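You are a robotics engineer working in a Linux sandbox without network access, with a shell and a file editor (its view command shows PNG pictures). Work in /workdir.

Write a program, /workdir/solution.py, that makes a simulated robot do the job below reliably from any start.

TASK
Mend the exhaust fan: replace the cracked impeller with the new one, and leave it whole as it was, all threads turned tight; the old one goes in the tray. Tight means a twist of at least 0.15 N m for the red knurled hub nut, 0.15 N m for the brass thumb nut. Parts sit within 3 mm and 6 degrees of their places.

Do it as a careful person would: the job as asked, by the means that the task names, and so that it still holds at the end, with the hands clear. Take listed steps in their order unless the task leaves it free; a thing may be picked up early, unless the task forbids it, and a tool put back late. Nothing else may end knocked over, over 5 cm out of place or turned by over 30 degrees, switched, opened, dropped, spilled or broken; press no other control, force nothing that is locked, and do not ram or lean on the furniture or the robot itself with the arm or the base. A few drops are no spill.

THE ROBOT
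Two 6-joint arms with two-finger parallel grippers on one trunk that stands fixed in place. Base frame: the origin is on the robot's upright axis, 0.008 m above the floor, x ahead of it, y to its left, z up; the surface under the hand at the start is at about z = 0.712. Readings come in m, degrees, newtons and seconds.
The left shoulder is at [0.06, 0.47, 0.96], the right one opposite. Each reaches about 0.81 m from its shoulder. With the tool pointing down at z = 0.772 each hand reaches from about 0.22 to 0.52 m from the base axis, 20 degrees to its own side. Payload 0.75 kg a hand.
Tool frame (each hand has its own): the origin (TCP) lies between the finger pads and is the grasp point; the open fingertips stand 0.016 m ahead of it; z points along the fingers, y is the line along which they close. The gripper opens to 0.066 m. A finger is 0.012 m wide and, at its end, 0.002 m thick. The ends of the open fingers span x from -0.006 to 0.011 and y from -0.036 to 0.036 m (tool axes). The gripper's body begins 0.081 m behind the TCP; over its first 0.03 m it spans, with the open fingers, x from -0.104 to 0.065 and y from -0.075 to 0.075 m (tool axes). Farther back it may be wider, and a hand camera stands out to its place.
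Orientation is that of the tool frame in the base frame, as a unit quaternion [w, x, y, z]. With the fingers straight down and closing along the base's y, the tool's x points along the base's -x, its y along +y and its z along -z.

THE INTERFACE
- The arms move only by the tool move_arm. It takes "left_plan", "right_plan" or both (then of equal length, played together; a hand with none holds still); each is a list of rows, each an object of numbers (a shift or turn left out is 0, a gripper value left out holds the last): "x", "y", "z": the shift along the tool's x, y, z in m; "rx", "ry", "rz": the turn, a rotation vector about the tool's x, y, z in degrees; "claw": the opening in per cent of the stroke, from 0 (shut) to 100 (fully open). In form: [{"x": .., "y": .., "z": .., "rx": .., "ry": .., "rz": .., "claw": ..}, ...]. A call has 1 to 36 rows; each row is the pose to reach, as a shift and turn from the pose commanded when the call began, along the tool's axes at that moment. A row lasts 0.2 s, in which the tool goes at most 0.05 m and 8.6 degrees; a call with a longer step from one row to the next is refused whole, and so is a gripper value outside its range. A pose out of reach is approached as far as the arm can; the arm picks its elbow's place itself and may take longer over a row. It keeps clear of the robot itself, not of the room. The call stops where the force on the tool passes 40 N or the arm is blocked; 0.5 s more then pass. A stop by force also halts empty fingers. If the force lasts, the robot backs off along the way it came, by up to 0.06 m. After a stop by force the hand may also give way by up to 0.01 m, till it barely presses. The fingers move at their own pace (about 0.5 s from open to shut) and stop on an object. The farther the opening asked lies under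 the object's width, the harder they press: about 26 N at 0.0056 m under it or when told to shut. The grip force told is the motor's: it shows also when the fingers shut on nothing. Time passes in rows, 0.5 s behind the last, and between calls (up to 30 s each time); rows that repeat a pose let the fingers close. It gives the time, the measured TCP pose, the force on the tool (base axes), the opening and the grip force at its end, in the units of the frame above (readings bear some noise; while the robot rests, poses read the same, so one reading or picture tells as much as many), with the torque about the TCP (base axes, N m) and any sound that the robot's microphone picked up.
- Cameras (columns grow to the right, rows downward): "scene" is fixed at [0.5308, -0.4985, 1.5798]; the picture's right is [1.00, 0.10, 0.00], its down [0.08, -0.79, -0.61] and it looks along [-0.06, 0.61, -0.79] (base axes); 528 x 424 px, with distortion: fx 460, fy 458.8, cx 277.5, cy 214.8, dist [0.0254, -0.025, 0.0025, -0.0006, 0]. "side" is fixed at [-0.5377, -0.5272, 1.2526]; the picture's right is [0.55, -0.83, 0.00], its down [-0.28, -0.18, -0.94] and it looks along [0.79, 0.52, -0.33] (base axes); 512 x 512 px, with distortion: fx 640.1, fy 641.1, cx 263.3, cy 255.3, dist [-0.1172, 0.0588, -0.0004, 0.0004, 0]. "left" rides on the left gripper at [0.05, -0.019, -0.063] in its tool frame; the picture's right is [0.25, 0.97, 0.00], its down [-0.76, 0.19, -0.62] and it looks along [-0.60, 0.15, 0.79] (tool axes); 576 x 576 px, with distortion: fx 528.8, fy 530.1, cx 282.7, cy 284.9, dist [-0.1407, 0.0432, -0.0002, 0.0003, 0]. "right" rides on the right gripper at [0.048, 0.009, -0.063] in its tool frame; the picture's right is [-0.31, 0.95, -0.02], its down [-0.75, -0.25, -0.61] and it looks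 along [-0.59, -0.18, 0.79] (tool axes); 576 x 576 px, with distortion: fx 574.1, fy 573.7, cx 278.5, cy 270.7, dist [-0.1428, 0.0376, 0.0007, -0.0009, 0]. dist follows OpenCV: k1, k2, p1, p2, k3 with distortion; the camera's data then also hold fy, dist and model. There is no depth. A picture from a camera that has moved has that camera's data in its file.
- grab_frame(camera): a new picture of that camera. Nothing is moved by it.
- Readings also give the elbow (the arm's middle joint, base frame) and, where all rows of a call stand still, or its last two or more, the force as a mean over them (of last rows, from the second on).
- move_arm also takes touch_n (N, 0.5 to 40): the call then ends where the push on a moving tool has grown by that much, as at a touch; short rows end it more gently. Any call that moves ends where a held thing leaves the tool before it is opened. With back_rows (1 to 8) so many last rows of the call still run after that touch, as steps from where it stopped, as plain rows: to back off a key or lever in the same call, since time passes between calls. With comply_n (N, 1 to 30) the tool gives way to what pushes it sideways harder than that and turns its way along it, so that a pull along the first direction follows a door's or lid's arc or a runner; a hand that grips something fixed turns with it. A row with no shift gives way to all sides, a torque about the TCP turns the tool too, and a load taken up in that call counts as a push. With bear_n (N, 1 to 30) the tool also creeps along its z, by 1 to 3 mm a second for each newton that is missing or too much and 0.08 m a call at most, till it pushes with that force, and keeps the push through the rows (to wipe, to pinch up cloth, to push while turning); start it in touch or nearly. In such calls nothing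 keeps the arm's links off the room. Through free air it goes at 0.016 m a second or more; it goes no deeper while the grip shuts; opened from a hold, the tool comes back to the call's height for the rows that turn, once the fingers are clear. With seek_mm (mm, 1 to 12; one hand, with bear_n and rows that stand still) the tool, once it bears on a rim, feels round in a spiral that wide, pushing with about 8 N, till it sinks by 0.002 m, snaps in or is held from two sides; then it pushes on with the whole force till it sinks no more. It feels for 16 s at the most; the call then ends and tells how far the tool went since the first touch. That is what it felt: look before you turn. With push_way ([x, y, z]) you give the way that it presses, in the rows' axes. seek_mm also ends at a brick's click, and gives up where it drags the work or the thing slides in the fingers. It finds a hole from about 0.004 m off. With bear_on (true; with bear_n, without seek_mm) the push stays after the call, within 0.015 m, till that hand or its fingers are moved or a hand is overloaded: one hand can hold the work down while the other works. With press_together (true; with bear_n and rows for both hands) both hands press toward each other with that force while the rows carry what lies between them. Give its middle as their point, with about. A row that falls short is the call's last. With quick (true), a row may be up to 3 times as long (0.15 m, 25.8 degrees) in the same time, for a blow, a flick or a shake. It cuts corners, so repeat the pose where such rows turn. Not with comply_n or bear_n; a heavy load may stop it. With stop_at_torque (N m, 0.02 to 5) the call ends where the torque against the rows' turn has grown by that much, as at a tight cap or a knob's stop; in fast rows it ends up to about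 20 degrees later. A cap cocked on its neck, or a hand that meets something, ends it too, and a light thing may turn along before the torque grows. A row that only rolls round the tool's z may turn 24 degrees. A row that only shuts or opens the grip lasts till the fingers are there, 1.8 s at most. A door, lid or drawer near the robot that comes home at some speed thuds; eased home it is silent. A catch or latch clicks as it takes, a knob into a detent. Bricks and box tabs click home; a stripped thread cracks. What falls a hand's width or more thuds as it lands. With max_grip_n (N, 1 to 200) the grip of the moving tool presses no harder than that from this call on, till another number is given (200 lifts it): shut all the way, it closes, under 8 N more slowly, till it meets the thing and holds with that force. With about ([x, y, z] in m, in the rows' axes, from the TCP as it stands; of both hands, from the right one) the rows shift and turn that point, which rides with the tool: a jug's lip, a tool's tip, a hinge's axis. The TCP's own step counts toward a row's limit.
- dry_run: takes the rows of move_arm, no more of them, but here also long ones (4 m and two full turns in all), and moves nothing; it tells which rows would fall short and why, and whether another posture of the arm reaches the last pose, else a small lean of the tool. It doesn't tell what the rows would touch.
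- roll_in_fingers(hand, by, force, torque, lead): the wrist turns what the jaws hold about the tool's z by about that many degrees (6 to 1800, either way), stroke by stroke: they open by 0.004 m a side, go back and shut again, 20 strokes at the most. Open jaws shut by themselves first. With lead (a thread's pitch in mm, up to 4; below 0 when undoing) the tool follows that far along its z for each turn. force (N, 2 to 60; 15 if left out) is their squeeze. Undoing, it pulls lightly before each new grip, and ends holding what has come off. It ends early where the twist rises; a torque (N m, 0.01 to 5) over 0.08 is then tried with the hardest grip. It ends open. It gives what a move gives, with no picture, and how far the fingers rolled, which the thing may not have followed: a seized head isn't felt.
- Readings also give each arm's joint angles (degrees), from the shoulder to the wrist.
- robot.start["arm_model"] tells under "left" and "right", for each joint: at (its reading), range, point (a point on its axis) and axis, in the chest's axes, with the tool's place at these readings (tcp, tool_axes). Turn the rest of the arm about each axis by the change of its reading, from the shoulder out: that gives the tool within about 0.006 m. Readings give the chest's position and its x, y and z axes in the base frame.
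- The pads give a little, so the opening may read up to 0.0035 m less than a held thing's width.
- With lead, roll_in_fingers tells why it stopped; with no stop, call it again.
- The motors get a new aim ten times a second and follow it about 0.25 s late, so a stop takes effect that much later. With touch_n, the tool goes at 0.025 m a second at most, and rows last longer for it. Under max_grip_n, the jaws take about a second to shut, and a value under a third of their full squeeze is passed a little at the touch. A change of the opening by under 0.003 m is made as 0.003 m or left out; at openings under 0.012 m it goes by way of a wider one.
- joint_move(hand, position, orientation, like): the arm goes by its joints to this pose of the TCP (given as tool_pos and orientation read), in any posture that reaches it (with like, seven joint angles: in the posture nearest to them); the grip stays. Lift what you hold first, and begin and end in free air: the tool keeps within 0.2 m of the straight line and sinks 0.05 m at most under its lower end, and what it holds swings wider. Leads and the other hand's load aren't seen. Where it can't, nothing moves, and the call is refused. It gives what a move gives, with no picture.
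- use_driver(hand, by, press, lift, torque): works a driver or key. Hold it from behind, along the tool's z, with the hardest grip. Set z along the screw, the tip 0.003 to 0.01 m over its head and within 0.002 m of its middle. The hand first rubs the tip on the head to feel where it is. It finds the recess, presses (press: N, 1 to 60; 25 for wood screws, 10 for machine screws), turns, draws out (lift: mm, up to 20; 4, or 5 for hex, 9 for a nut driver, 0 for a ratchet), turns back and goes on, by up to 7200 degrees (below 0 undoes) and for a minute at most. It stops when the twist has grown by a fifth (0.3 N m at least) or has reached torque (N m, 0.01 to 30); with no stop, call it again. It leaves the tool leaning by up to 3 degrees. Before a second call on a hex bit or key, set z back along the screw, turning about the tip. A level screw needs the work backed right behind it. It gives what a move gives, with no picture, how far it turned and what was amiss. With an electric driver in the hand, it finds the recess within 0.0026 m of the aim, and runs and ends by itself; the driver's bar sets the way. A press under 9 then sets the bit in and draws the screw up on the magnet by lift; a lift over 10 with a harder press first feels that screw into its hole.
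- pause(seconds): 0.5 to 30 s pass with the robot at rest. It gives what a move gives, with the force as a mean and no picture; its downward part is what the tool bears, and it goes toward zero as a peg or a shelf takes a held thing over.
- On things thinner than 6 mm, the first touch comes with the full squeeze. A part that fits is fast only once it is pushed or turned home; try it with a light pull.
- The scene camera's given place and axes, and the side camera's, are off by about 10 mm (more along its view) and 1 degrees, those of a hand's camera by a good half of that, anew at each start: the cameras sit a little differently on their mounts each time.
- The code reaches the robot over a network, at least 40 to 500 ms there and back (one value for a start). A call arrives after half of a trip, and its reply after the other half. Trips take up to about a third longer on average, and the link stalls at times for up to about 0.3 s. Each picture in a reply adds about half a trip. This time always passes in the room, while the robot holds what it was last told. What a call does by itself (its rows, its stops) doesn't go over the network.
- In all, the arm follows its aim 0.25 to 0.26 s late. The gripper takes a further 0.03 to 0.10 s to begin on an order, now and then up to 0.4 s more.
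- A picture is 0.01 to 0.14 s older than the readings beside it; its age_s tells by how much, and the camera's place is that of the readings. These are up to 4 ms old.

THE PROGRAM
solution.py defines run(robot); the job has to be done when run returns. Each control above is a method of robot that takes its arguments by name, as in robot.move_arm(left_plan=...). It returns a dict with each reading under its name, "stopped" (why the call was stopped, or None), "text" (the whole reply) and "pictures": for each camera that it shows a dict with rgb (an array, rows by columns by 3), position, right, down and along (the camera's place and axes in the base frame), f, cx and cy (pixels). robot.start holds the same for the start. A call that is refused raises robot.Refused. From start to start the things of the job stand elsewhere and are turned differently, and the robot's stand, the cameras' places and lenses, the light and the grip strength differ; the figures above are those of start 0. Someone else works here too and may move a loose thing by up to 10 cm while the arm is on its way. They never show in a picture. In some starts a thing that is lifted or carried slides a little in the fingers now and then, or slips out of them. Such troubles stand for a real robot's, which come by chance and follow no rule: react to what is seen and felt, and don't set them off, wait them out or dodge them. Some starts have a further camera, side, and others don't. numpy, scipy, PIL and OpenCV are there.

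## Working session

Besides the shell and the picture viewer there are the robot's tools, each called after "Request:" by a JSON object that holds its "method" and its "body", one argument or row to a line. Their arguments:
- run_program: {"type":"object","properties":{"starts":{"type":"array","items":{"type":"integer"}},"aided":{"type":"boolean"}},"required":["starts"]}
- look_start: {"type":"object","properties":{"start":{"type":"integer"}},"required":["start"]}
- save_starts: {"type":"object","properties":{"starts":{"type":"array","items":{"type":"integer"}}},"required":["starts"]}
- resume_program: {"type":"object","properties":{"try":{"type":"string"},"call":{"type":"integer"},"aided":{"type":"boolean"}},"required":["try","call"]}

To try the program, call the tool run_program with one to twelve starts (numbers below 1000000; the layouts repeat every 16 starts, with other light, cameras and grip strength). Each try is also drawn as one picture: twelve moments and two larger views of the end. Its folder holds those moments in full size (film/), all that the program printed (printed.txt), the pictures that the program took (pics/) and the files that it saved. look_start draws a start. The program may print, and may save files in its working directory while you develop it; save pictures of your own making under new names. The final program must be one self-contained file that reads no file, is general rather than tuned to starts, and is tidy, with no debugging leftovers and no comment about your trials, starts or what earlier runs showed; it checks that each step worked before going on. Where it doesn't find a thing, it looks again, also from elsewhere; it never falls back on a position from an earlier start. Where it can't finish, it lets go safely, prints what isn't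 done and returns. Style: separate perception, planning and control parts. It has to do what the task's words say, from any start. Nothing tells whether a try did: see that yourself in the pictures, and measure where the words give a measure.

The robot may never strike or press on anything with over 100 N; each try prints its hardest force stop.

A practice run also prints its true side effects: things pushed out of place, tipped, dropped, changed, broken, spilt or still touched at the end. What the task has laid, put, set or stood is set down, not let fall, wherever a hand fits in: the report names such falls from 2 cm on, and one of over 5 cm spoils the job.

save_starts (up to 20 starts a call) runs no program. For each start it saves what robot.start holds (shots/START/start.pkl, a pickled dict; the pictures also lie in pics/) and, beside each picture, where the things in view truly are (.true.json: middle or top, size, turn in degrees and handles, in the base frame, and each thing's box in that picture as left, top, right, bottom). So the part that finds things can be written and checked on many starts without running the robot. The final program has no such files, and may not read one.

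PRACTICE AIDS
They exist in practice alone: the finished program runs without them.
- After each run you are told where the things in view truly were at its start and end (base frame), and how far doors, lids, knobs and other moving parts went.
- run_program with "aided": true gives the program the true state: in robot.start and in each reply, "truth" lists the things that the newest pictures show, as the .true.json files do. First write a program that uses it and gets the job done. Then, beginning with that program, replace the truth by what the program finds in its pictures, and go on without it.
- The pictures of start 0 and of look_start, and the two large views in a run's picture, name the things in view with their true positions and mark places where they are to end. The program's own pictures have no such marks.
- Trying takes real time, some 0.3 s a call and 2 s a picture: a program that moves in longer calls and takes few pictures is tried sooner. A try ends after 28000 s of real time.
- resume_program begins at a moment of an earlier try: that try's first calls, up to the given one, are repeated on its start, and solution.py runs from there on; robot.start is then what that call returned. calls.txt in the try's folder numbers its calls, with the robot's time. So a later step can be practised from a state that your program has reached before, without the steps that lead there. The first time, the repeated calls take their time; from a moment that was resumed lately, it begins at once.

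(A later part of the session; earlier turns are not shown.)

```bash
cd /workdir && cat src/d_planning.py src/e_control.py
```

```text
# ======================================================================================
# Planning
# ======================================================================================

HAND_LENGTH = 0.2
WRIST_REACH = 0.588
TRUNK_FRONT = 0.25
CLUTTER = 0.14
ROLL_LIMIT = 166 * DEG
LEAN_LIMIT = 36 * DEG
FINGER_PLAY = 14 * MM


class Kinematics:
    """One arm's chain of six joints, given at the joint angles `home`."""

    def __init__(self, home, points, axes, tool):
        self.home, self.points, self.axes, self.tool = home, points, axes, tool
        self.shoulder = points[1]

    def corrected(self, offsets, shift):
        """The chain whose joints stand off their readings, and whose foot is shifted."""
        return Kinematics(self.home - offsets, self.points + shift, self.axes,
                          shifted(self.tool, shift))

    def forward(self, joints):
        """The tool's pose and its Jacobian."""
        pose, points, axes = np.eye(4), [], []
        for angle, point, axis in zip(joints - self.home, self.points, self.axes):
            points.append(carry(pose, point))
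            axes.append(pose[:3, :3] @ axis)
            rotation = turn(axis * angle)
            pose = pose @ pose_of(point - rotation @ point, rotation)
        pose = pose @ self.tool
        return pose, np.c_[np.cross(axes, pose[:3, 3] - np.array(points)), axes].T

    def solve(self, pose, joints):
        """The joint angles for a pose, starting from nearby ones."""
        for _ in range(40):
            reached, jacobian = self.forward(joints)
            step = np.linalg.solve(jacobian.T @ jacobian + 1e-6 * np.eye(6),
                                   jacobian.T @ gap(reached, pose))
            joints = joints + step / max(1, abs(step).max() / 0.3)
            if abs(step).max() < 1e-4:
                break
        return joints

    def swung(self, joints, drop):
        """The joint angles after the shoulder alone has lowered the hand by `drop`."""
        return joints - np.eye(6)[1] * drop / self.forward(joints)[1][2, 1]

    def slack(self, joints):
        """Middle and half width of the band in which a joint's aim may lie without moving it."""
        pose = self.forward(joints)[0]
        reach = self.stretch(pose[:3, 3] - 0.6 * HAND_LENGTH * pose[:3, 2])
        middle = np.array([0, 0.1 - 3.2 * reach, -0.2, 0, 0, 0])
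        half = np.array([0.13, 0.55 + reach, 0.33, 0.15, 0.22, 0.2])
        return middle * DEG, half * DEG

    def bearing(self, position):
        x, y = (position - self.shoulder)[:2]
        return np.arctan2(y, x)

    def stretch(self, position):
        return np.linalg.norm((position - self.shoulder)[:2])

    def spare_reach(self, pose):
        wrist = pose[:3, 3] - HAND_LENGTH * pose[:3, 2]
        return WRIST_REACH - np.linalg.norm(wrist - self.shoulder)

    def within_reach(self, pose):
        """The pose, drawn toward the shoulder as far as the arm's length demands."""
        for _ in range(4):
            outward = around(self.bearing(pose[:3, 3]))
            pose = shifted(pose, min(self.spare_reach(pose), 0) * outward)
        return pose

    def straight_path(self, joints, goal, stride):
        """Joint angles along a straight line; the hand rolls the way that its range allows."""
        start, limit = self.forward(joints)[0], 1.03 * ROLL_LIMIT
        roll = np.clip(wrap(self.solve(goal, joints)[5]), -limit, limit) - joints[5]
        whole = gap(start, goal @ upright((0, 0, 0), roll))
        angle = np.linalg.norm(whole[3:] - roll * start[:3, 2])
        count = int(np.ceil(max(np.linalg.norm(whole[:3]) / stride, angle / (6.5 * DEG), 1)))
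        path = []
        for share in np.arange(1, count + 1) / count:
            pose = nudged(start, share * whole) @ upright((0, 0, 0), -share * roll)
            joints = self.solve(pose, joints)
            path.append(joints)
        return path


def vantage(chain, target, height, swing=0.0):
    """A pose of the hand from which its camera sees the target and what is round it."""
    heading = chain.bearing(target) + swing
    position = target + height * (UP - 0.6 * around(heading))
    position[:2] = np.clip(position[:2], (TRUNK_FRONT, -0.5), (np.inf, 0.5))
    position = chain.within_reach(pointing_down(position))[:3, 3]
    x, y, _ = target - position + 0.02 * around(heading)
    return pointing_down(position, np.arctan2(y, x))


def grasp(part, pose, heading, lean=0.0):
    """The hand's pose to hold a part, the fingers leaning toward the heading.

    A nut is held on the axis that the hand rolls about, other parts in the middle of the pads.
    """
    pads = np.array([(0.4 if part.pitch else 2) * MM, 0, FINGER_TIP - 5 * MM])
    middle = carry(pose, (part.tips + 5 * MM) * UP) + 4 * MM * abs(np.sin(lean)) * UP
    return pointing_down(middle, heading) @ pose_of(rotation=turn((0, -lean, 0))) @ pose_of(-pads)


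def slant_of(hold):
    """How far the fingers have to lean for a part that is held this way to stand upright."""
    return np.arctan2(-hold[0, 2], -hold[2, 2])


def gets_to(chain, part, place, slant):
    """Whether the arm is long enough to stand a part that it holds at a slant at a place."""
    lean = min(max(slant, -0.8 * slant), LEAN_LIMIT)
    return chain.spare_reach(grasp(part, place, chain.bearing(place[:3, 3]), lean)) > 10 * MM


def headings(chain, pose, first, step):
    """The headings, in steps from the first, to which the wrist rolls at a pose, with costs."""
    bearing = chain.bearing(pose[:3, 3])
    rolls = wrap(first - bearing + step * np.arange(round(2 * np.pi / step)))
    return [(bearing + roll, 0.05 * abs(roll)) for roll in rolls if abs(roll) < 155 * DEG]


def grips(chain, room, part, first, limit, place):
    """Yields cost, heading and lean of the ways to take a part with a slant within the limit.

    With a place, only those with which the arm can set the part down there.
    """
    x, y, _ = part.pose[:3, 2]
    steps = (np.arctan2(y, x), np.pi) if on_edge(part.pose) else (first, part.period or 30 * DEG)
    for (heading, cost), lean in product(headings(chain, part.pose, *steps),
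                                         ladder(LEAN_LIMIT, 3 * DEG)):
        hand = grasp(part, part.pose, heading, lean)
        slant = slant_of(inverse(hand) @ part.pose)
        if abs(slant) < limit and (place is None or gets_to(chain, part, place, slant)):
            yield cost + abs(slant) + room.cost(chain, hand, part), heading, lean


def landings(chain, room, part, hold, place):
    """Yields the cost and the part's pose for the ways to set a held part down at a place."""
    slant = slant_of(hold)
    for lean in np.r_[np.clip(slant, -LEAN_LIMIT, LEAN_LIMIT), ladder(LEAN_LIMIT, 6 * DEG)]:
        hand = place[:3, :3] @ (turn((0, lean - slant, 0)) @ hold[:3, :3]).T
        oblong = part.period == np.pi
        steps = (yaw_of(hand), np.pi) if oblong else (chain.bearing(place[:3, 3]), 30 * DEG)
        for heading, cost in headings(chain, place, *steps):
            rotation = turn(UP * (heading - yaw_of(hand))) @ hand @ hold[:3, :3]
            pose = part.shape.laid(place[:3, 3], rotation)
            yield cost + 2 * abs(lean - slant) + room.cost(chain, pose @ inverse(hold), part), pose


def cheapest(options):
    """The feasible ones of options that begin with their cost, cheapest first."""
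    return sorted((option for option in options if np.isfinite(option[0])),
                  key=lambda option: option[0])[:60]


def workplace(chain, bench):
    """The fan's pose nearest to its present one where the hand stands upright on each nut."""
    inward = -around(chain.bearing(bench.far_nut.pose[:3, 3]))
    lacking = -chain.spare_reach(grasp(bench.far_nut, bench.far_nut.pose, 0))
    return shifted(bench.fan.pose, inward * (lacking + 16 * MM if lacking > -6 * MM else 0))


class Floor:
    """A map of the table top: where it is known to be, and where there is room on it."""

    CELL = 4.5 * MM

    def __init__(self, views, height):
        x, y = np.meshgrid(np.arange(0.12, 0.8, self.CELL / 3),
                           np.arange(-0.45, 0.85, self.CELL / 3), indexing="ij")
        points = np.stack([x, y, np.full_like(x, height)], -1)
        self.points = points[::3, ::3]
        bare = np.uint8(bare_table(views, points)[::3, ::3])
        for operation in (cv2.MORPH_OPEN, cv2.MORPH_CLOSE):
            bare = cv2.morphologyEx(bare, operation, self.disc(18 * MM))
        self.table = bare

    def disc(self, radius):
        return cv2.getStructuringElement(cv2.MORPH_ELLIPSE,
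                                         (2 * round(radius / self.CELL) + 1,) * 2)

    def cells(self, points):
        return np.int32(np.round((points - self.points[0, 0])[:, 1::-1] / self.CELL))

    def footprint(self, shape, pose, margin):
        mask = np.zeros_like(self.table)
        for hull in shape.hulls:
            cv2.fillConvexPoly(mask, cv2.convexHull(self.cells(carry(pose, hull))), 1)
        return cv2.dilate(mask, self.disc(margin))

    def add_under(self, thing):
        self.table |= self.footprint(thing.shape, thing.pose, 35 * MM)

    def distances(self, position):
        return np.linalg.norm((self.points - position)[..., :2], axis=-1)

    @cached_property
    def low(self):
        """Where nothing tall and unknown stands; the robot's own side of the table is open."""
        table = cv2.morphologyEx(self.table, cv2.MORPH_CLOSE, self.disc(35 * MM))
        in_front = (table.cumsum(0) == 0) & table.any(0)
        return table | in_front & (self.points[..., 0] < 0.36)

    def roomy(self):
        """Where the hand keeps clear of all that may be tall."""
        return cv2.erode(self.low, self.disc(0.1)) > 0

    def bears(self, pose):
        """Whether a thing in that pose would lie on or near the open table."""
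        return self.distances(pose[:3, 3])[self.table > 0].min() < 40 * MM

    def samples(self, near):
        """Places spread over the table, the nearest to a position first."""
        wide = cv2.dilate(self.table, self.disc(30 * MM))[14::28, 14::28] > 0
        return sorted(self.points[14::28, 14::28][wide], key=lambda at: np.linalg.norm(at - near))

    def relief(self, taken, margin, clutter=CLUTTER):
        """The heights to keep above, with a margin round each (shape, pose) taken."""
        heights = np.float32(self.points[..., 2] + clutter * (1 - self.low))
        hulls = [carry(pose, hull) for shape, pose in taken for hull in shape.hulls]
        for hull in sorted(hulls, key=lambda hull: hull[:, 2].max()):
            cv2.fillConvexPoly(heights, cv2.convexHull(self.cells(hull)), hull[:, 2].max())
        return cv2.dilate(heights, self.disc(margin))

    def headroom(self, relief, points):
        columns, rows = np.clip(self.cells(points), 0, np.array(relief.shape[::-1]) - 1).T
        return (points[:, 2] - relief[rows, columns]).min()

    def spot(self, shape, yaws, taken, costs, margin):
        """Cost and pose of the best place for a shape, clear of each (shape, pose) taken."""
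        free = cv2.erode(self.table, self.disc(22 * MM))
        for other, pose in taken:
            free &= 1 - self.footprint(other, pose, 0)
        half, options = round(0.15 / self.CELL), []
        for yaw in yaws:
            own = self.footprint(shape, upright(self.points[half, half], yaw), margin)
            fitting = np.where(cv2.erode(free, own[:2 * half + 1, :2 * half + 1]), costs, np.inf)
            cell = np.unravel_index(fitting.argmin(), fitting.shape)
            options.append((fitting[cell], upright(self.points[cell], yaw)))
        return min(options, key=lambda option: option[0])


class Room:
    """Judges how well a hand keeps clear of the known things, and of where others may stand."""

    def __init__(self, floor, obstacles):
        self.floor = floor
        self.known = floor.relief(obstacles, floor.CELL, clutter=0)
        self.unknown = floor.relief([], floor.CELL)

    def overlaps(self, hand, opening):
        """How deep the hand dips into either, on its way in along the fingers."""
        body, fingers = (carry(hand, np.concatenate([points - back * UP for back in (0, 0.03, 0.06)]))
                         for points in (hand_points(), np.concatenate(finger_hulls(opening))))
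        return -np.array([self.floor.headroom(self.known, np.r_[body, fingers]),
                          self.floor.headroom(self.unknown, body)])

    def cost(self, chain, hand, part):
        if chain.spare_reach(hand) < 4 * MM:
            return np.inf
        known, unknown = self.overlaps(hand, part.width + FINGER_PLAY).clip(0)
        if known > 10 * MM or unknown > 78 * MM:
            return np.inf
        return (known / 0.02) ** 2 + (unknown / 0.1) ** 3


def spot_for(floor, part, taken, costs, margin):
    """Cost and pose of the best place for a part; an impeller may be turned any way there."""
    if part.period == np.pi:
        return floor.spot(part.shape, np.arange(-90, 31, 30) * DEG, taken, costs, margin)
    return floor.spot(solid(part.shape.radius, 0, 0), [0], taken, costs, margin)


def plan_parking(floor, chain, bench, fan_pose):
    """A place for each part that is on the fan, as far apart as the room allows; else None."""
    from_shoulder = floor.distances(chain.shoulder)
    from_fan = floor.distances(fan_pose[:3, 3])
    handy = (floor.roomy() & (floor.points[..., 0] > TRUNK_FRONT + 0.04)
             & (from_shoulder < WRIST_REACH - 0.025) & (from_fan > 0.13))
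    stretch = np.where(handy, 0.5 * abs(from_shoulder - 0.4), np.inf)
    order = (bench.guard, bench.old, bench.near_nut, bench.far_nut, bench.hub_nut, bench.collar)
    for margin in np.array([34, 28, 22, 16, 10]) * MM:
        taken = [(thing.shape, thing.pose) for thing in bench.standing()]
        taken += [(bench.fan.shape, fan_pose), (solid(0.11, 0, 0), bench.new.pose)]
        places = {}
        for part in (part for part in order if part.on_pin):
            large = bool(part.period)
            costs = stretch + abs(from_fan - (0.32 if large else 0))
            cost, places[part] = spot_for(floor, part, taken, costs, margin / (2 if large else 1))
            if np.isinf(cost):
                break
            taken.append((part.shape.repeated(6 if part is bench.old else 1), places[part]))
        else:
            return places
    return None


def open_place(floor, bench, part, chains):
    """An open place for a part within easy reach of these arms; the empty tray may serve."""
    reach = np.max([floor.distances(chain.shoulder) for chain in chains], 0)
    costs = ((reach - 0.35) / 0.25) ** 4
    options = []
    if len(chains) > 1 and not bench.in_tray(bench.old.pose) and part is not bench.guard:
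        cell = floor.distances(bench.tray.pose[:3, 3]).argmin()
        options.append((costs.flat[cell] + 0.1, bench.tray.pose))
    costs = np.where(floor.points[..., 0] > TRUNK_FRONT, costs + 0.1 * ~floor.roomy(), np.inf)
    for margin in np.array([9, 25, 45, 70, 100]) * MM:
        if part.shape.radius + margin < 0.14:
            cost, place = spot_for(floor, part, bench.obstacles(part), costs, margin)
            options.append((cost - 2 * margin, place))
    return next((place for _, place in cheapest(options)), None)


# ======================================================================================
# Control
# ======================================================================================

STROKE = 66 * MM
FAST, SLOW, CREEP = 30 * MM, 8 * MM, 2.5 * MM


class Setback(Exception):
    """A step did not work out; it may be tried again."""


class Arm:
    """One arm with its hand and camera. It makes up for the sag and friction of the joints."""

    ROWS = 36
    JOINTS = [0, 1, 3, 4, 5, 6]

    def __init__(self, robot, side):
        self.robot, self.side, self.reply = robot, side, robot.start
        angles, points, axes = (np.array(robot.start["arm_model"][side][name])[self.JOINTS]
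                                for name in ("at", "point", "axis"))
        self.senses = np.r_[np.ones(5), -np.sign(axes[5] @ self.reading[:3, 2])]
        self.nominal = Kinematics(self.senses * angles * DEG,
                                  points + robot.start["chest position"],
                                  self.senses[:, None] * unit(axes), self.reading)
        self.chain = self.nominal
        self.joints = self.chain.home
        self.aim = self.reading
        self.sag, self.drag = np.zeros(6), np.zeros(6)
        self.load, self.hold = None, None
        self.mount = inverse(self.reading) @ View(robot.start["pictures"][side]).camera

    # ---- readings

    def read(self, name):
        return np.array(self.reply[f"{self.side}_{name}"])

    @property
    def reading(self):
        quaternion = np.roll(self.read("orientation"), -1)
        return pose_of(self.read("tool_pos"), Rotation.from_quat(quaternion).as_matrix())

    @property
    def pose(self):
        """The hand's pose by the chain as the camera has calibrated it."""
        return self.chain.forward(self.joints)[0]

    @property
    def opening(self):
        return float(self.read("gripper_width"))

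    @property
    def twist(self):
        """The torque against a clockwise roll, the joint's own friction included."""
        return -self.read("wrist_torque") @ self.reading[:3, 2]

    @property
    def holding(self):
        return abs(self.opening - self.load.width + 1.5 * MM) < 5 * MM

    @property
    def runs_true(self):
        """Whether the load's axis is about the one that the hand rolls round."""
        return abs(self.hold[0, 3]) < 3.5 * MM and -self.hold[2, 2] > np.cos(6 * DEG)

    def hand_for(self, pose):
        """Where the hand has to be for its load to have this pose."""
        return pose @ inverse(self.hold)

    def photograph(self):
        view = View(self.robot.grab_frame(camera=self.side)["pictures"][self.side])
        view.camera = self.pose @ self.mount
        return view

    def placed(self, view, joints, opening):
        """A view as taken at these joint angles, without the fingers."""
        pose = self.chain.forward(joints)[0]
        view.camera = pose @ self.mount
        return view.without(finger_hulls(opening), pose)

    def look(self):
        return self.placed(self.photograph(), self.joints, self.opening)

    # ---- moves

    def call(self, control, **arguments):
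        try:
            self.reply = control(**arguments)
        except self.robot.Refused as refusal:
            self.aim = self.aim_for(self.joints)
            raise Setback(f"a move was refused: {refusal}") from None
        angles = self.senses * self.read("joint angles")[self.JOINTS] * DEG
        self.joints = self.nominal.solve(self.reading, angles)

    def send(self, rows, **options):
        self.call(self.robot.move_arm, **{f"{self.side}_plan": rows}, **options)
        if self.reply["stopped"]:
            self.aim = self.reading
            raise Setback(self.reply["stopped"])

    def row(self, aim):
        step = inverse(self.aim) @ aim
        numbers = np.r_[step[:3, 3], turn_vector(step) / DEG]
        return dict(zip(("x", "y", "z", "rx", "ry", "rz"), numbers.tolist()))

    def play(self, aims, claw=None):
        """Commands a series of poses, one for each row."""
        while aims:
            rows = [self.row(aim) for aim in takewhile(
                lambda aim: np.linalg.norm(gap(self.aim, aim)[3:]) < 120 * DEG, aims[:self.ROWS])]
            if claw is not None:
                rows[0]["claw"] = claw
            self.aim, aims = aims[len(rows) - 1], aims[len(rows):]
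            self.send(rows)
            if "out of reach" in self.reply["text"]:
                self.anchor()
                raise Setback("the hand does not get there")

    def reaches(self, goal):
        """Asks the robot whether the hand gets to a pose, with a little room toward the trunk."""
        path = self.chain.straight_path(self.joints, shifted(goal, (-4 * MM, 0, 0)), FAST)
        rows = [self.row(self.aim_for(joints)) for joints in path[::-5][::-1]]
        try:
            return "in reach" in self.robot.dry_run(**{f"{self.side}_plan": rows})["text"]
        except self.robot.Refused:
            return False

    def aim_for(self, joints, directions=0.0):
        """The pose to command so that joints which move in these directions get there."""
        middle, half = self.chain.slack(joints)
        return self.nominal.forward(joints + middle + self.sag + directions * (half + self.drag))[0]

    def anchor(self):
        """In free air: commands an absolute pose, so that the aim is known exactly."""
        self.aim = self.aim_for(self.joints)
        quaternion = np.roll(Rotation.from_matrix(self.aim[:3, :3]).as_quat(), 1)
        self.call(self.robot.joint_move, hand=self.side, position=self.aim[:3, 3].tolist(),
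                  orientation=quaternion.tolist())

    def move(self, *goals, stride=FAST, opening=None, free=True):
        """Goes along straight lines. Moves through free air teach how much the joints sag."""
        path = [self.joints]
        for goal in goals:
            path += self.chain.straight_path(path[-1], goal, stride)
        self.follow(path, opening, free)

    def trim(self, step):
        """Shifts and turns the hand a little by the wrist alone, which is finer than the arm."""
        level = [0, 1, 5]
        change = np.linalg.solve(self.chain.forward(self.joints)[1][level, 3:], step[level])
        self.follow([self.joints, self.joints + np.r_[0, 0, 0, change]])

    def follow(self, path, opening=None, free=True):
        path.insert(-1, 0.3 * path[-2] + 0.7 * path[-1])
        directions, aims = np.zeros(6), []
        for before, after in zip(path, path[1:]):
            directions = np.clip(directions + (after - before) / (0.12 * DEG), -1, 1)
            if not aims:
                aims.append(self.aim_for(before, directions))
            aims.append(self.aim_for(after, directions))
        aims = self.subdivided(aims) + [aims[-1]] * 2 + [self.aim_for(path[-1])]
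        self.play(aims, None if opening is None else 100 * opening / STROKE)
        if free:
            self.learn(path[-1], directions)

    def learn(self, wanted, directions):
        shortfall = np.clip(wanted - self.joints, -1.5 * DEG, 1.5 * DEG)
        self.sag += 0.3 * shortfall
        self.drag += 0.12 * shortfall * directions

    def travel(self, goal, level, opening=None):
        """Goes up, across at no less than the given height, and down."""
        up, across = (self.chain.within_reach(shifted(pose, max(level - pose[2, 3], 0) * UP))
                      for pose in (self.pose, goal))
        self.move(up, up, across, across, self.chain.within_reach(goal), opening=opening)

    def subdivided(self, aims):
        """The poses, with more in between where a row would be too long."""
        result = []
        for before, after in zip([self.aim] + aims, aims):
            step = gap(before, after)
            length, angle = np.linalg.norm(step.reshape(2, 3), axis=1)
            count = int(max(length / 0.047, angle / (8 * DEG))) + 1
            result += [nudged(before, step * (k + 1) / count) for k in range(count)]
        return result

    def settle(self, goal, tolerance=0.8 * MM):
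        """Corrects until the readings show the goal; heights count half."""
        for _ in range(4):
            miss = gap(self.pose, goal)
            if abs(miss[2]) > 1.6 * tolerance or np.linalg.norm(miss[:2]) > 2.5 * MM:
                self.move(goal, stride=SLOW)
            elif np.linalg.norm(miss[:2]) > tolerance:
                self.trim(miss)

    def press(self, depth):
        """Aims that far below the hand with the shoulder alone; a depth of 0 eases off."""
        path = [self.chain.swung(self.joints, drop)
                for drop in np.linspace(0, depth, 2 + int(abs(depth) / CREEP))]
        directions = np.sign(path[-1] - self.joints)
        self.play(self.subdivided([self.aim_for(joints, directions) for joints in path]))

    def touch_down(self, goal, depth, span):
        """Comes down on a pose by the shoulder alone, whose lag then cannot push the hand aside.

        Points as far as `span` beside the hand have to land well too.
        """
        chain = self.chain
        above = chain.forward(chain.swung(chain.solve(goal, self.joints), -4.5 * MM))[0]
        self.move(above, stride=SLOW)
        self.settle(above, 1.8 * MM)
        for tolerance in np.linspace(0.35, 0.85, 7) * MM:
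            miss = gap(chain.forward(chain.swung(self.joints, (self.pose - goal)[2, 3]))[0], goal)
            if np.linalg.norm(miss[:2]) + span * abs(miss[5]) < tolerance:
                break
            self.trim(miss)
        self.press((self.pose - goal)[2, 3] + depth)

    def grip(self, force):
        self.send([{"claw": 0}], max_grip_n=force)

    def open(self, opening):
        self.send([{"claw": 100 * opening / STROKE}])

    def roll(self, angle, pitch=0.0):
        """Rolls clockwise about the fingers' axis, following a thread of that pitch."""
        count, advance = int(abs(angle) / (23.5 * DEG)) + 1, pitch * angle / (2 * np.pi)
        self.aim = self.aim @ upright(advance * UP, angle)
        self.send([{"rz": share * angle / DEG, "z": share * advance}
                   for share in np.arange(1, count + 1) / count])

    def roll_to(self, angle, pitch=0.0):
        """Rolls to an angle that is counted clockwise from the middle of the joint's range."""
        self.roll(angle + self.joints[5], pitch)
```

```bash
cd /workdir && sed -n 1,150p src/c_perception.py
```

```text
# ======================================================================================
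# Perception
# ======================================================================================

# `count` edge points of a shape were matched, which is `share` of those in view.
Fit = namedtuple("Fit", "pose covariance share count")
REACHES = (10, 8, 6, 4, 3, 3)


def spread(shift, tilt, yaw=1e-4, height=None):
    """A covariance for the pose of a thing, from standard deviations in the outer axes."""
    return np.diag([shift, shift, shift if height is None else height, tilt, tilt, yaw]) ** 2


class View:
    """One picture, freed of lens distortion, with the pose of its camera."""

    BORDER = 16
    DIRECTIONS = 16

    def __init__(self, picture):
        self.focal = np.array([picture["f"], picture.get("fy", picture["f"])])
        self.middle = np.array([picture["cx"], picture["cy"]]) + self.BORDER
        raw, straight = np.eye(3), np.eye(3)
        raw[:2] = np.c_[np.diag(self.focal), self.middle - self.BORDER]
        straight[:2] = np.c_[np.diag(self.focal), self.middle]
        rows, columns = picture["rgb"].shape[:2]
        x, y = cv2.initUndistortRectifyMap(
            raw, np.array(picture.get("dist", np.zeros(5)), float), None, straight,
            (columns + 2 * self.BORDER, rows + 2 * self.BORDER), cv2.CV_32F)
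        smooth = cv2.GaussianBlur(np.float32(picture["rgb"]), (0, 0), 0.6)
        self.rgb = cv2.remap(smooth, x, y, cv2.INTER_LINEAR, borderMode=cv2.BORDER_REPLICATE)
        self.free = np.uint8((x > 3) & (x < columns - 4) & (y > 3) & (y < rows - 4))
        self.free[[0, -1]] = self.free[:, [0, -1]] = 0
        left, _, right = np.linalg.svd(np.c_[picture["right"], picture["down"], picture["along"]])
        self.camera = pose_of(picture["position"], left @ right)
        self.maps = {}

    def project(self, points):
        local = carry(inverse(self.camera), points)
        return local[..., :2] / np.maximum(local[..., 2:], 2 * MM) * self.focal + self.middle

    def homogeneous(self, points):
        """Three rows: the points' columns and rows times their depths, and the depths."""
        local = carry(inverse(self.camera), points)
        local[:, :2] = local[:, :2] * self.focal + local[:, 2:] * self.middle
        return np.ascontiguousarray(local.T, np.float32)

    def onto_level(self, pose, height):
        """An upright pose, slid along the line of sight to a given height."""
        eye = self.camera[:3, 3]
        ray = pose[:3, 3] - eye
        return upright(eye + ray * (height - eye[2]) / ray[2], yaw_of(pose))

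    def without(self, hulls, pose, margin=5):
        """The view less what lies behind these convex sets of points."""
        view = copy(self)
        view.free, view.maps = self.free.copy(), {}
        for points in hulls:
            outline = cv2.convexHull(np.int32(np.round(self.project(carry(pose, points)))))
            cv2.fillConvexPoly(view.free, outline, 0)
            cv2.polylines(view.free, [outline], True, 0, 2 * margin)
        return view

    def index(self, pixels):
        """Rows and columns of the pixels; those outside fall on the picture's unused border."""
        whole = np.clip(pixels + 0.5, 0, np.array(self.free.shape[::-1]) - 1).astype(np.int32)
        return whole[..., 1], whole[..., 0]

    def shows(self, pixels):
        return self.free[self.index(pixels)] > 0

    def outline(self, shape, pose):
        """The shape's visible edges: outer points, pixels, normals in the picture and kinds."""
        own, tangents, kinds = shape.seen_from(carry(inverse(pose), self.camera[:3, 3]))
        points = carry(pose, own)
        pixels = self.project(points)
        along = unit(self.project(carry(pose, own + 0.1 * MM * tangents)) - pixels)
        return points, pixels, np.c_[-along[:, 1], along[:, 0]], kinds

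    def nearest_edges(self, pixels, normals, kinds, reach):
        """For each pixel the offset along its normal to the likeliest edge, and its contrast."""
        steps = np.arange(-reach - 3, reach + 3.01, 0.5)
        lines = pixels[:, None] + steps[:, None] * normals[:, None]
        sideways = np.c_[normals[:, 1], -normals[:, 0]][:, None]
        profile = np.mean([cv2.remap(self.rgb, np.float32(lines + k * sideways), None,
                                     cv2.INTER_LINEAR, borderMode=cv2.BORDER_REPLICATE)
                           for k in range(-2, 3)], 0)
        level = profile.mean((1, 2))[:, None] + 20
        jump = profile[:, 8:-4] - profile[:, 4:-8]
        step = np.linalg.norm(jump, axis=2) / level / 1.7
        green = np.log((profile[..., 1] + 12) / (profile[..., 0] + 12))
        response = np.choose(kinds[:, None], [
            step,
            (step / 2 + (green[:, 4:-8] - green[:, 8:-4]).clip(0))
            * (green[:, :-12] - green[:, 12:] > 0.06),
            jump.mean(2).clip(0) / level])
        steps = steps[7:-7]
        before, here, after = response[:, :-2], response[:, 1:-1], response[:, 2:]
        peaks = here * ((here >= before) & (here > after))
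        merit = np.sqrt(peaks) * np.exp(-0.5 * (steps / (0.8 * reach)) ** 2)
        best = np.arange(len(pixels)), merit.argmax(1)
        bend = np.minimum(before[best] - 2 * here[best] + after[best], -1e-9)
        fraction = np.clip(0.5 * (before[best] - after[best]) / bend, -0.5, 0.5)
        return steps[best[1]] + 0.5 * fraction, peaks[best]

    @cached_property
    def gradients(self):
        tones = cv2.GaussianBlur(np.log(self.rgb + 12), (0, 0), 1.0)
        return cv2.Sobel(tones, -1, 1, 0, scale=1 / 8), cv2.Sobel(tones, -1, 0, 1, scale=1 / 8)

    def evidence(self, kind, direction, slack):
        """How much each pixel looks like lying within `slack` of an edge of this kind."""
        if (kind, direction, slack) in self.maps:
            return self.maps[kind, direction, slack]
        cos, sin = around(np.array(direction * 2 * np.pi / self.DIRECTIONS))[:2].tolist()
        across = cv2.addWeighted(self.gradients[0], cos, self.gradients[1], sin, 0)
        along = cv2.addWeighted(self.gradients[0], -sin, self.gradients[1], cos, 0)
        if kind == STEP:
            mix = np.full((1, 3), 280.0)
            strength = (np.sqrt(cv2.transform(across * across, mix))
                        - 1.5 * np.sqrt(cv2.transform(along * along, mix)))
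        else:
            mix = np.array([[33.0, -33, 0]] if kind == GREEN else [[8.0, 8, 8]])
            strength = cv2.transform(across, mix) - 1.5 * abs(cv2.transform(along, mix))
        disc = cv2.getStructuringElement(cv2.MORPH_ELLIPSE, (2 * slack + 1,) * 2)
        near = cv2.dilate(np.clip(strength - 0.1, 0, 1) * self.free, disc)
        clutter = 0.12 + 0.6 * cv2.blur(near, (12 * slack,) * 2)
        self.maps[kind, direction, slack] = self.free * (
            cv2.GaussianBlur(near, (0, 0), 0.6 * slack) - clutter)
        return self.maps[kind, direction, slack]


def refine(view, shape, expected, covariance, start=None, reaches=REACHES):
    """Fits the shape's pose to the edges in the picture, weighed against what was expected."""
    pose = expected if start is None else start
    trust = np.linalg.inv(covariance)
    for reach in reaches:
        outline = view.outline(shape, pose)
        points, pixels, normals, kinds = (column[view.shows(outline[1])] for column in outline)
        if len(points) < 6:
            return Fit(expected, covariance, 0.0, 0)
        offsets, contrast = view.nearest_edges(pixels, normals, kinds, reach)
        slopes = np.stack([((view.project(points + 1e-5 * axis) - pixels) * normals).sum(1) / 1e-5
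                           for axis in np.eye(3)], 1)
        jacobian = np.c_[slopes, np.cross(points - pose[:3, 3], slopes)]
        clarity = np.clip((contrast - 0.02) / 0.06, 0, 1)
        step, pull = np.zeros(6), trust @ gap(pose, expected)
        for width in reach * np.array([1, 0.6, 0.35, 0.25]):
            weighted = jacobian.T * clarity / (1 + ((offsets - jacobian @ step) / width) ** 2) ** 2
```

```bash
cd /workdir && sed -n 1,370p src/f_job.py
```

```text
# ======================================================================================
# The job: looking about
# ======================================================================================

TABLE_GUESS = 0.712
SCALE_GUESS = 0.96 * MM

# Places (x, y, heading in degrees) from which the left hand sees all that the arms reach.
SURVEY = [(0.42, 0.47, -20), (0.28, 0.45, 0), (0.30, 0.33, 40), (0.42, 0.22, 95),
          (0.52, 0.30, 80), (0.42, 0.32, 15), (0.40, 0.47, -90), (0.42, 0.27, -90),
          (0.36, 0.08, -115), (0.29, 0.06, -90), (0.27, 0.15, -45), (0.27, 0.2, 5)]


class Lost(Setback):
    """A thing is not where it was last seen."""

    def __init__(self, thing):
        super().__init__(f"the {thing.name} is not where it was")
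        self.thing = thing


class Askew(Setback):
    """A part is still in the fingers, but not as it should be."""

    def __init__(self, part):
        super().__init__(f"the {part.name} sits askew in the fingers")


class Lookout:
    """Moves the hand cameras about, one at a time, and keeps track of where the things are."""

    def __init__(self, robot):
        self.left, self.right = self.arms = Arm(robot, "left"), Arm(robot, "right")
        self.arm = self.left
        self.bench = self.floor = None

    @property
    def level(self):
        """The height at which a hand and its load pass over the things of the job."""
        return self.bench.table + 0.16

    def room(self, *besides):
        return Room(self.floor, self.bench.obstacles(*besides))

    def rest(self):
        goal = pointing_down(self.arm.chain.shoulder * (1, 0.9, 1) + (0.28, 0, 0.07))
        self.arm.travel(goal, goal[2, 3], None if self.arm.load else STROKE)

    def use(self, arm):
        """Lets an arm work while the other one keeps out of the way."""
        if arm is not self.arm:
            self.rest()
            self.arm = arm

    # ---- the first look round

    def survey(self):
        """Finds the fan, calibrates the left arm on it, and finds the rest and the free table."""
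        for arm in (self.right, self.left):
            self.arm = arm
            arm.anchor()
            self.rest()
        poses = [pointing_down((x, y, arm.pose[2, 3]), yaw * DEG) for x, y, yaw in SURVEY]
        self.find_fingers(poses)
        shots = [self.shot_from(pose) for pose in poses]
        self.bench = bench = self.find_fan(shots)
        views = [arm.placed(*shot) for shot in shots]
        self.floor = Floor(views, bench.table)
        self.floor.add_under(bench.fan)
        for thing in (bench.new, bench.tray):
            fit = most_agreed([fit for view in views for fit in bench.scan(view, thing)[:1]])
            if fit is None:
                raise Setback(f"the {thing.name} is not in sight")
            thing.pose = fit.pose
            self.floor.add_under(thing)

    def shot_from(self, pose):
        self.arm.move(self.arm.chain.within_reach(pose), opening=STROKE)
        return self.arm.photograph(), self.arm.joints, self.arm.opening

    def find_fingers(self, poses):
        """Finds how the camera sits on the hand, against a ground that sets off the fingers."""
        arm, fits = self.arm, []
        for pose in poses:
            arm.move(arm.chain.within_reach(pose), opening=40 * MM)
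            fits.append(find_mount(arm.photograph(), arm.mount, arm.opening))
            if fits[-1].share > 0.92:
                break
        if best_of(fits).share < 0.5:
            raise Setback("the camera does not show the fingers")
        arm.mount = best_of(fits).pose

    def find_fan(self, shots):
        """Finds the fan and its size, and with these the errors of the arm's readings."""
        arm, mount, draft = self.arm, self.arm.mount, Bench(SCALE_GUESS)
        shape, sightings = draft.assembly(), []
        for first in sorted(shots, key=lambda shot: shot[0].camera[1, 2]):
            fit = best_of(search(arm.placed(*first), shape, upright((0.4, 0.1, TABLE_GUESS)), 0.4,
                                 np.pi, 4 * DEG, 20 * MM))
            if fit.share > 0.68 and fit.count > 250:
                break
        else:
            raise Setback("the fan is not in sight")
        bearing = arm.chain.bearing(fit.pose[:3, 3])
        fan = levelled(draft.fan.turned_like(fit.pose, bearing))
        rolled = [self.shot_from(pointing_down(fan[:3, 3] + 0.23 * UP, bearing + yaw * DEG))
                  for yaw in (-125, 0, 125)]
        for shot in [first] + rolled + [shot for shot in shots if shot is not first]:
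            sighting = sight(arm.placed(*shot), shot[1], shape, fan, len(sightings) < 4)
            if sighting:
                sightings.append(sighting)
                arm.chain, arm.mount, size, fan, _ = calibrate(arm.nominal, mount, sightings, fan,
                                                               known=False)
        if len(sightings) < 4:
            raise Setback("the fan is not seen well enough")
        bench = Bench(SCALE_GUESS * size)
        bench.note(bench.fan, fan)
        bench.table = fan[2, 3]
        return bench

    def calibrate_right_arm(self):
        self.use(self.right)
        arm, fan, sightings = self.arm, self.bench.fan.pose, []
        poses = [vantage(arm.chain, fan[:3, 3], height, swing * DEG)
                 for height, swing in ((0.3, -25), (0.3, 20), (0.22, 0))]
        self.find_fingers(poses)
        mount = arm.mount
        for pose in poses:
            shot = self.shot_from(pose)
            sighting = sight(arm.placed(*shot), arm.joints, self.bench.assembly(), fan, True)
            if sighting:
                sightings.append(sighting)
                arm.chain, arm.mount, *_ = calibrate(arm.nominal, mount, sightings, fan, known=True)
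        self.use(self.left)
        if not sightings:
            raise Lost(self.bench.fan)

    # ---- keeping track

    def see(self, thing, doubt, view=None, yaw_doubt=None, height_doubt=2.5 * MM):
        """Corrects the pose of a thing that should be within about `doubt` of where it was."""
        yaw_doubt = yaw_doubt or (doubt / 0.1 if thing.period_at(thing.pose) else 1e-4)
        level = tilt_of(thing.pose) < 6 * DEG
        covariance = spread(doubt, (0.5 if level else 2) * DEG, yaw_doubt, min(doubt, height_doubt))
        fit = locate(view or self.arm.look(), self.bench.shape_of(thing),
                     levelled(thing.pose) if level else thing.pose, covariance, 4)
        if fit.share < 0.52 or fit.count < 10:
            raise Lost(thing)
        self.bench.note(thing, fit.pose)

    def look_past_load(self):
        """A picture of the scene; it also shows how the load sits in the fingers."""
        arm, part, view = self.arm, self.arm.load, self.arm.look()
        if not arm.holding:
            raise Setback(f"the {part.name} has left the fingers")
        pose = arm.pose @ arm.hold
        for doubt, angle in ((1.5 * MM, 2 * DEG), (5 * MM, 10 * DEG)):
            covariance = spread(doubt, angle, angle if part.period_at(pose) else 1e-4)
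            fit = locate(view, part.shape, pose, covariance, 4)
            if fit.share > (0.55 if doubt < 2 * MM else 0.5):
                arm.hold = inverse(arm.pose) @ fit.pose
                return view.without(part.shape.hulls, fit.pose)
        raise Askew(part)

    def look_at(self, target, height, swing=0.0):
        """A view of a place, from no lower than what stands round it allows."""
        if self.arm.chain.stretch(target) > WRIST_REACH + 0.1:
            self.use(min(self.arms, key=lambda arm: arm.chain.stretch(target)))
        pose = vantage(self.arm.chain, target, height, swing)
        lift = max(self.room().overlaps(pose, STROKE).max() + 25 * MM, 0)
        self.arm.travel(shifted(pose, lift * UP), self.level, STROKE)
        return self.arm.look()

    def find(self, thing):
        """Looks for a thing round where it was last seen, and then all over the table."""
        bench, last = self.bench, np.r_[thing.pose[:2, 3], self.bench.table]
        if thing in bench.parts and self.finds_on_pin(thing):
            return
        aims = [(last, swing * DEG) for swing in (0, 70, -70)]
        for target, swing in aims + [(place, 0) for place in self.floor.samples(last)]:
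            fits = bench.scan(self.look_at(target, 0.22, swing), thing)
            fit = next((fit for fit in fits if self.floor.bears(fit.pose)), None)
            if fit and self.confirms(thing, fit.pose[:3, 3]):
                return
        raise Lost(thing)

    def confirms(self, thing, position):
        """Takes a closer look at a place, and notes the thing if it is there."""
        view = self.look_at(position, 0.07 + 1.4 * thing.shape.radius)
        fits = self.bench.scan(view, thing, position)
        if fits:
            self.bench.note(thing, thing.turned_like(fits[0].pose, yaw_of(thing.pose)))
        return bool(fits)

    def finds_on_pin(self, part):
        """Looks whether a part that was last near its pin sits on it, at any height."""
        bench = self.bench
        part.on_pin = False
        if distance(part.pose, bench.above_seat(part, 0)) > 25 * MM:
            return False
        view = self.look_at(bench.above_seat(part, 0)[:3, 3], 0.11)
        self.see(bench.fan, 4 * MM, view.without(part.shape.hulls, part.pose))
        turns = part in (bench.old, bench.new)
        covariance = spread(1.2 * MM, 2 * DEG, part.period / 5 if turns else 1e-4, part.travel / 4)
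        fit = locate(view, part.shape, bench.above_seat(part, part.travel / 2), covariance, 4)
        if fit.share > 0.6:
            if turns:
                part.seat = upright(part.seat[:3, 3], yaw_of(fit.pose) - yaw_of(bench.fan.pose))
            part.on_pin, part.pose, part.rise = True, fit.pose, bench.offset(part, fit.pose)[1]
        return part.on_pin


# ======================================================================================
# The job: handling loose parts
# ======================================================================================

LIGHT_GRIP, CARRYING_GRIP, FULL_GRIP = 9, 20, 200


class Handler(Lookout):
    """Takes parts, carries them and sets them down."""

    def heading_for(self, arm, part, pose):
        """From where to hold a part so that, at its pin, the camera sees much of the fan."""
        bench, bearing = self.bench, arm.chain.bearing(pose[:3, 3])
        if part is bench.guard:
            return yaw_of(part.turned_like(pose, bearing))
        if part.period:
            x, y = arm.mount[:2, 3]
            return bearing + wrap(yaw_of(pose) + np.arctan2(y, x) - bearing, part.period)
        if not part.pitch or distance(pose, bench.above_seat(part, 0)) > 10 * MM:
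            return bearing
        if part is bench.hub_nut:
            return bearing + 150 * DEG
        x, y = (bench.fan.pose - pose)[:2, 3]
        return bearing + np.clip(wrap(np.arctan2(y, x) - bearing), -150 * DEG, 150 * DEG)

    def choose_grip(self, part, limit, places):
        """Puts the arm to work that takes a part best; gives heading and lean, or None.

        `places` tells, for each arm that may do it, where it has to bring the part, if anywhere.
        """
        room = self.room(part)
        options = [(*option, arm) for arm, place in places.items() for option in grips(
            arm.chain, room, part, self.heading_for(arm, part, part.pose), limit, place)]
        for _, heading, lean, arm in cheapest(options):
            self.use(arm)
            if arm.reaches(grasp(part, part.pose, heading, lean)):
                return heading, lean
        return None

    def approach(self, part, heading, lean=0.0):
        """Brings the open fingers round a part, looking at it on the way."""
        arm = self.arm
        goal = grasp(part, part.pose, heading, lean) @ pose_of(-65 * MM * UP)
        arm.travel(goal, self.level, part.width + FINGER_PLAY)
        self.see(self.bench.fan if part.on_pin else part, 5 * MM)
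        for back, doubt in ((28 * MM, 2.5 * MM), (0, 1.5 * MM)):
            arm.move(grasp(part, part.pose, heading, lean) @ pose_of(-back * UP), stride=SLOW)
            self.see(part, doubt)

    def take(self, part, heading, lean=0.0):
        arm = self.arm
        arm.settle(grasp(part, part.pose, heading, lean))
        arm.grip(CARRYING_GRIP)
        arm.load, arm.hold = part, inverse(arm.pose) @ part.pose
        arm.hold[1, 3] = 0
        if not arm.holding:
            raise Setback(f"the fingers missed the {part.name}")

    def pick_up(self, part, heading, lean):
        self.approach(part, heading, lean)
        self.take(part, heading, lean)
        self.arm.move(shifted(self.arm.pose, 14 * MM * UP), stride=SLOW)

    def bring(self, goal):
        """Takes the load to a pose of the hand, no higher than what it passes demands."""
        arm, floor = self.arm, self.floor
        relief = floor.relief(self.bench.obstacles(arm.load), 22 * MM)
        points = np.r_[hand_points(), carry(arm.hold, arm.load.shape.corners)]
        way = [arm.chain.forward(joints)[0]
               for joints in [arm.joints] + arm.chain.straight_path(arm.joints, goal, 15 * MM)]
        level = max(hand[2, 3] - floor.headroom(relief, carry(hand, points)) for hand in way)
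        arm.travel(goal, min(level + 16 * MM, self.level))

    def lower(self, hand):
        """Lowers the hand toward a pose until its load is borne."""
        for depth in np.array([4, 8, 12]) * MM:
            goal = shifted(hand, -depth * UP)
            self.arm.move(goal, stride=CREEP, free=False)
            if self.arm.pose[2, 3] - goal[2, 3] > 2.5 * MM:
                return

    def let_go(self):
        arm = self.arm
        arm.load.pose = arm.pose @ arm.hold
        arm.press(0)
        arm.open(arm.load.width + FINGER_PLAY)
        arm.load = None

    def set_down(self, place):
        """Stands the load at a place, as upright as the wrist allows, and sees how it lies."""
        arm, part = self.arm, self.arm.load
        options = cheapest(landings(arm.chain, self.room(part), part, arm.hold, levelled(place)))
        pose = next((pose for _, pose in options if arm.reaches(arm.hand_for(pose))), None)
        if pose is None:
            raise Setback(f"there is no way to set the {part.name} down")
        self.bring(shifted(arm.hand_for(pose), 12 * MM * UP))
        with suppress(Askew):
            self.look_past_load()
        self.lower(arm.hand_for(pose))
        self.let_go()
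        arm.move(arm.pose @ pose_of(-35 * MM * UP), stride=SLOW)
        if tilt_of(pose) < 5 * DEG:
            self.see(part, 3 * MM)
        elif not self.confirms(part, place[:3, 3]):
            raise Lost(part)

    def place_for(self, part, *arms):
        place = open_place(self.floor, self.bench, part, {arm.chain for arm in arms})
        if place is None:
            raise Setback(f"there is no room for the {part.name}")
        return place

    def carry_over(self, part, grip, place):
        """Moves a part to a place on the table or in the tray."""
        if self.bench.in_tray(place):
            arm = self.arm
            self.find(self.bench.tray)
            self.use(arm)
            place = shifted(self.bench.tray.pose, TRAY_FLOOR * MM * UP)
        self.pick_up(part, *grip)
        self.set_down(place)

    def make_ready(self, part, arm, limit, goal=None):
        """Rights a part or passes it on until the arm can take it within a limit of slant."""
        for _ in range(8):
            if grip := self.choose_grip(part, limit, {arm: goal}):
                return grip
            places = {helper: self.place_for(part, helper, arm) for helper in self.arms}
            if not (grip := self.choose_grip(part, np.inf, places)):
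                break
            self.carry_over(part, grip, places[self.arm])
        raise Setback(f"the {part.name} cannot be taken as it lies")


# ======================================================================================
# The job: working on the fan
# ======================================================================================

LIGHT_PRESS, FIRM_PRESS = 2 * MM, 4.5 * MM
TIGHT = 0.15


class Fitter(Handler):
    """Takes parts off the fan and puts them on, with the left hand."""

    def heading_at_pin(self, part):
        return self.heading_for(self.arm, part, self.bench.above_seat(part, 0))

    def slide_fan(self, goal, tolerance):
        """Slides the whole fan over the table by the guard's knob."""
        self.use(self.left)
        arm, fan, guard = self.arm, self.bench.fan, self.bench.guard
        for _ in range(3):
            if distance(fan.pose, goal) < tolerance and abs(gap(fan.pose, goal)[5]) < 20 * DEG:
                return
            heading = self.heading_at_pin(guard)
            self.approach(guard, heading)
            arm.settle(grasp(guard, guard.pose, heading))
```

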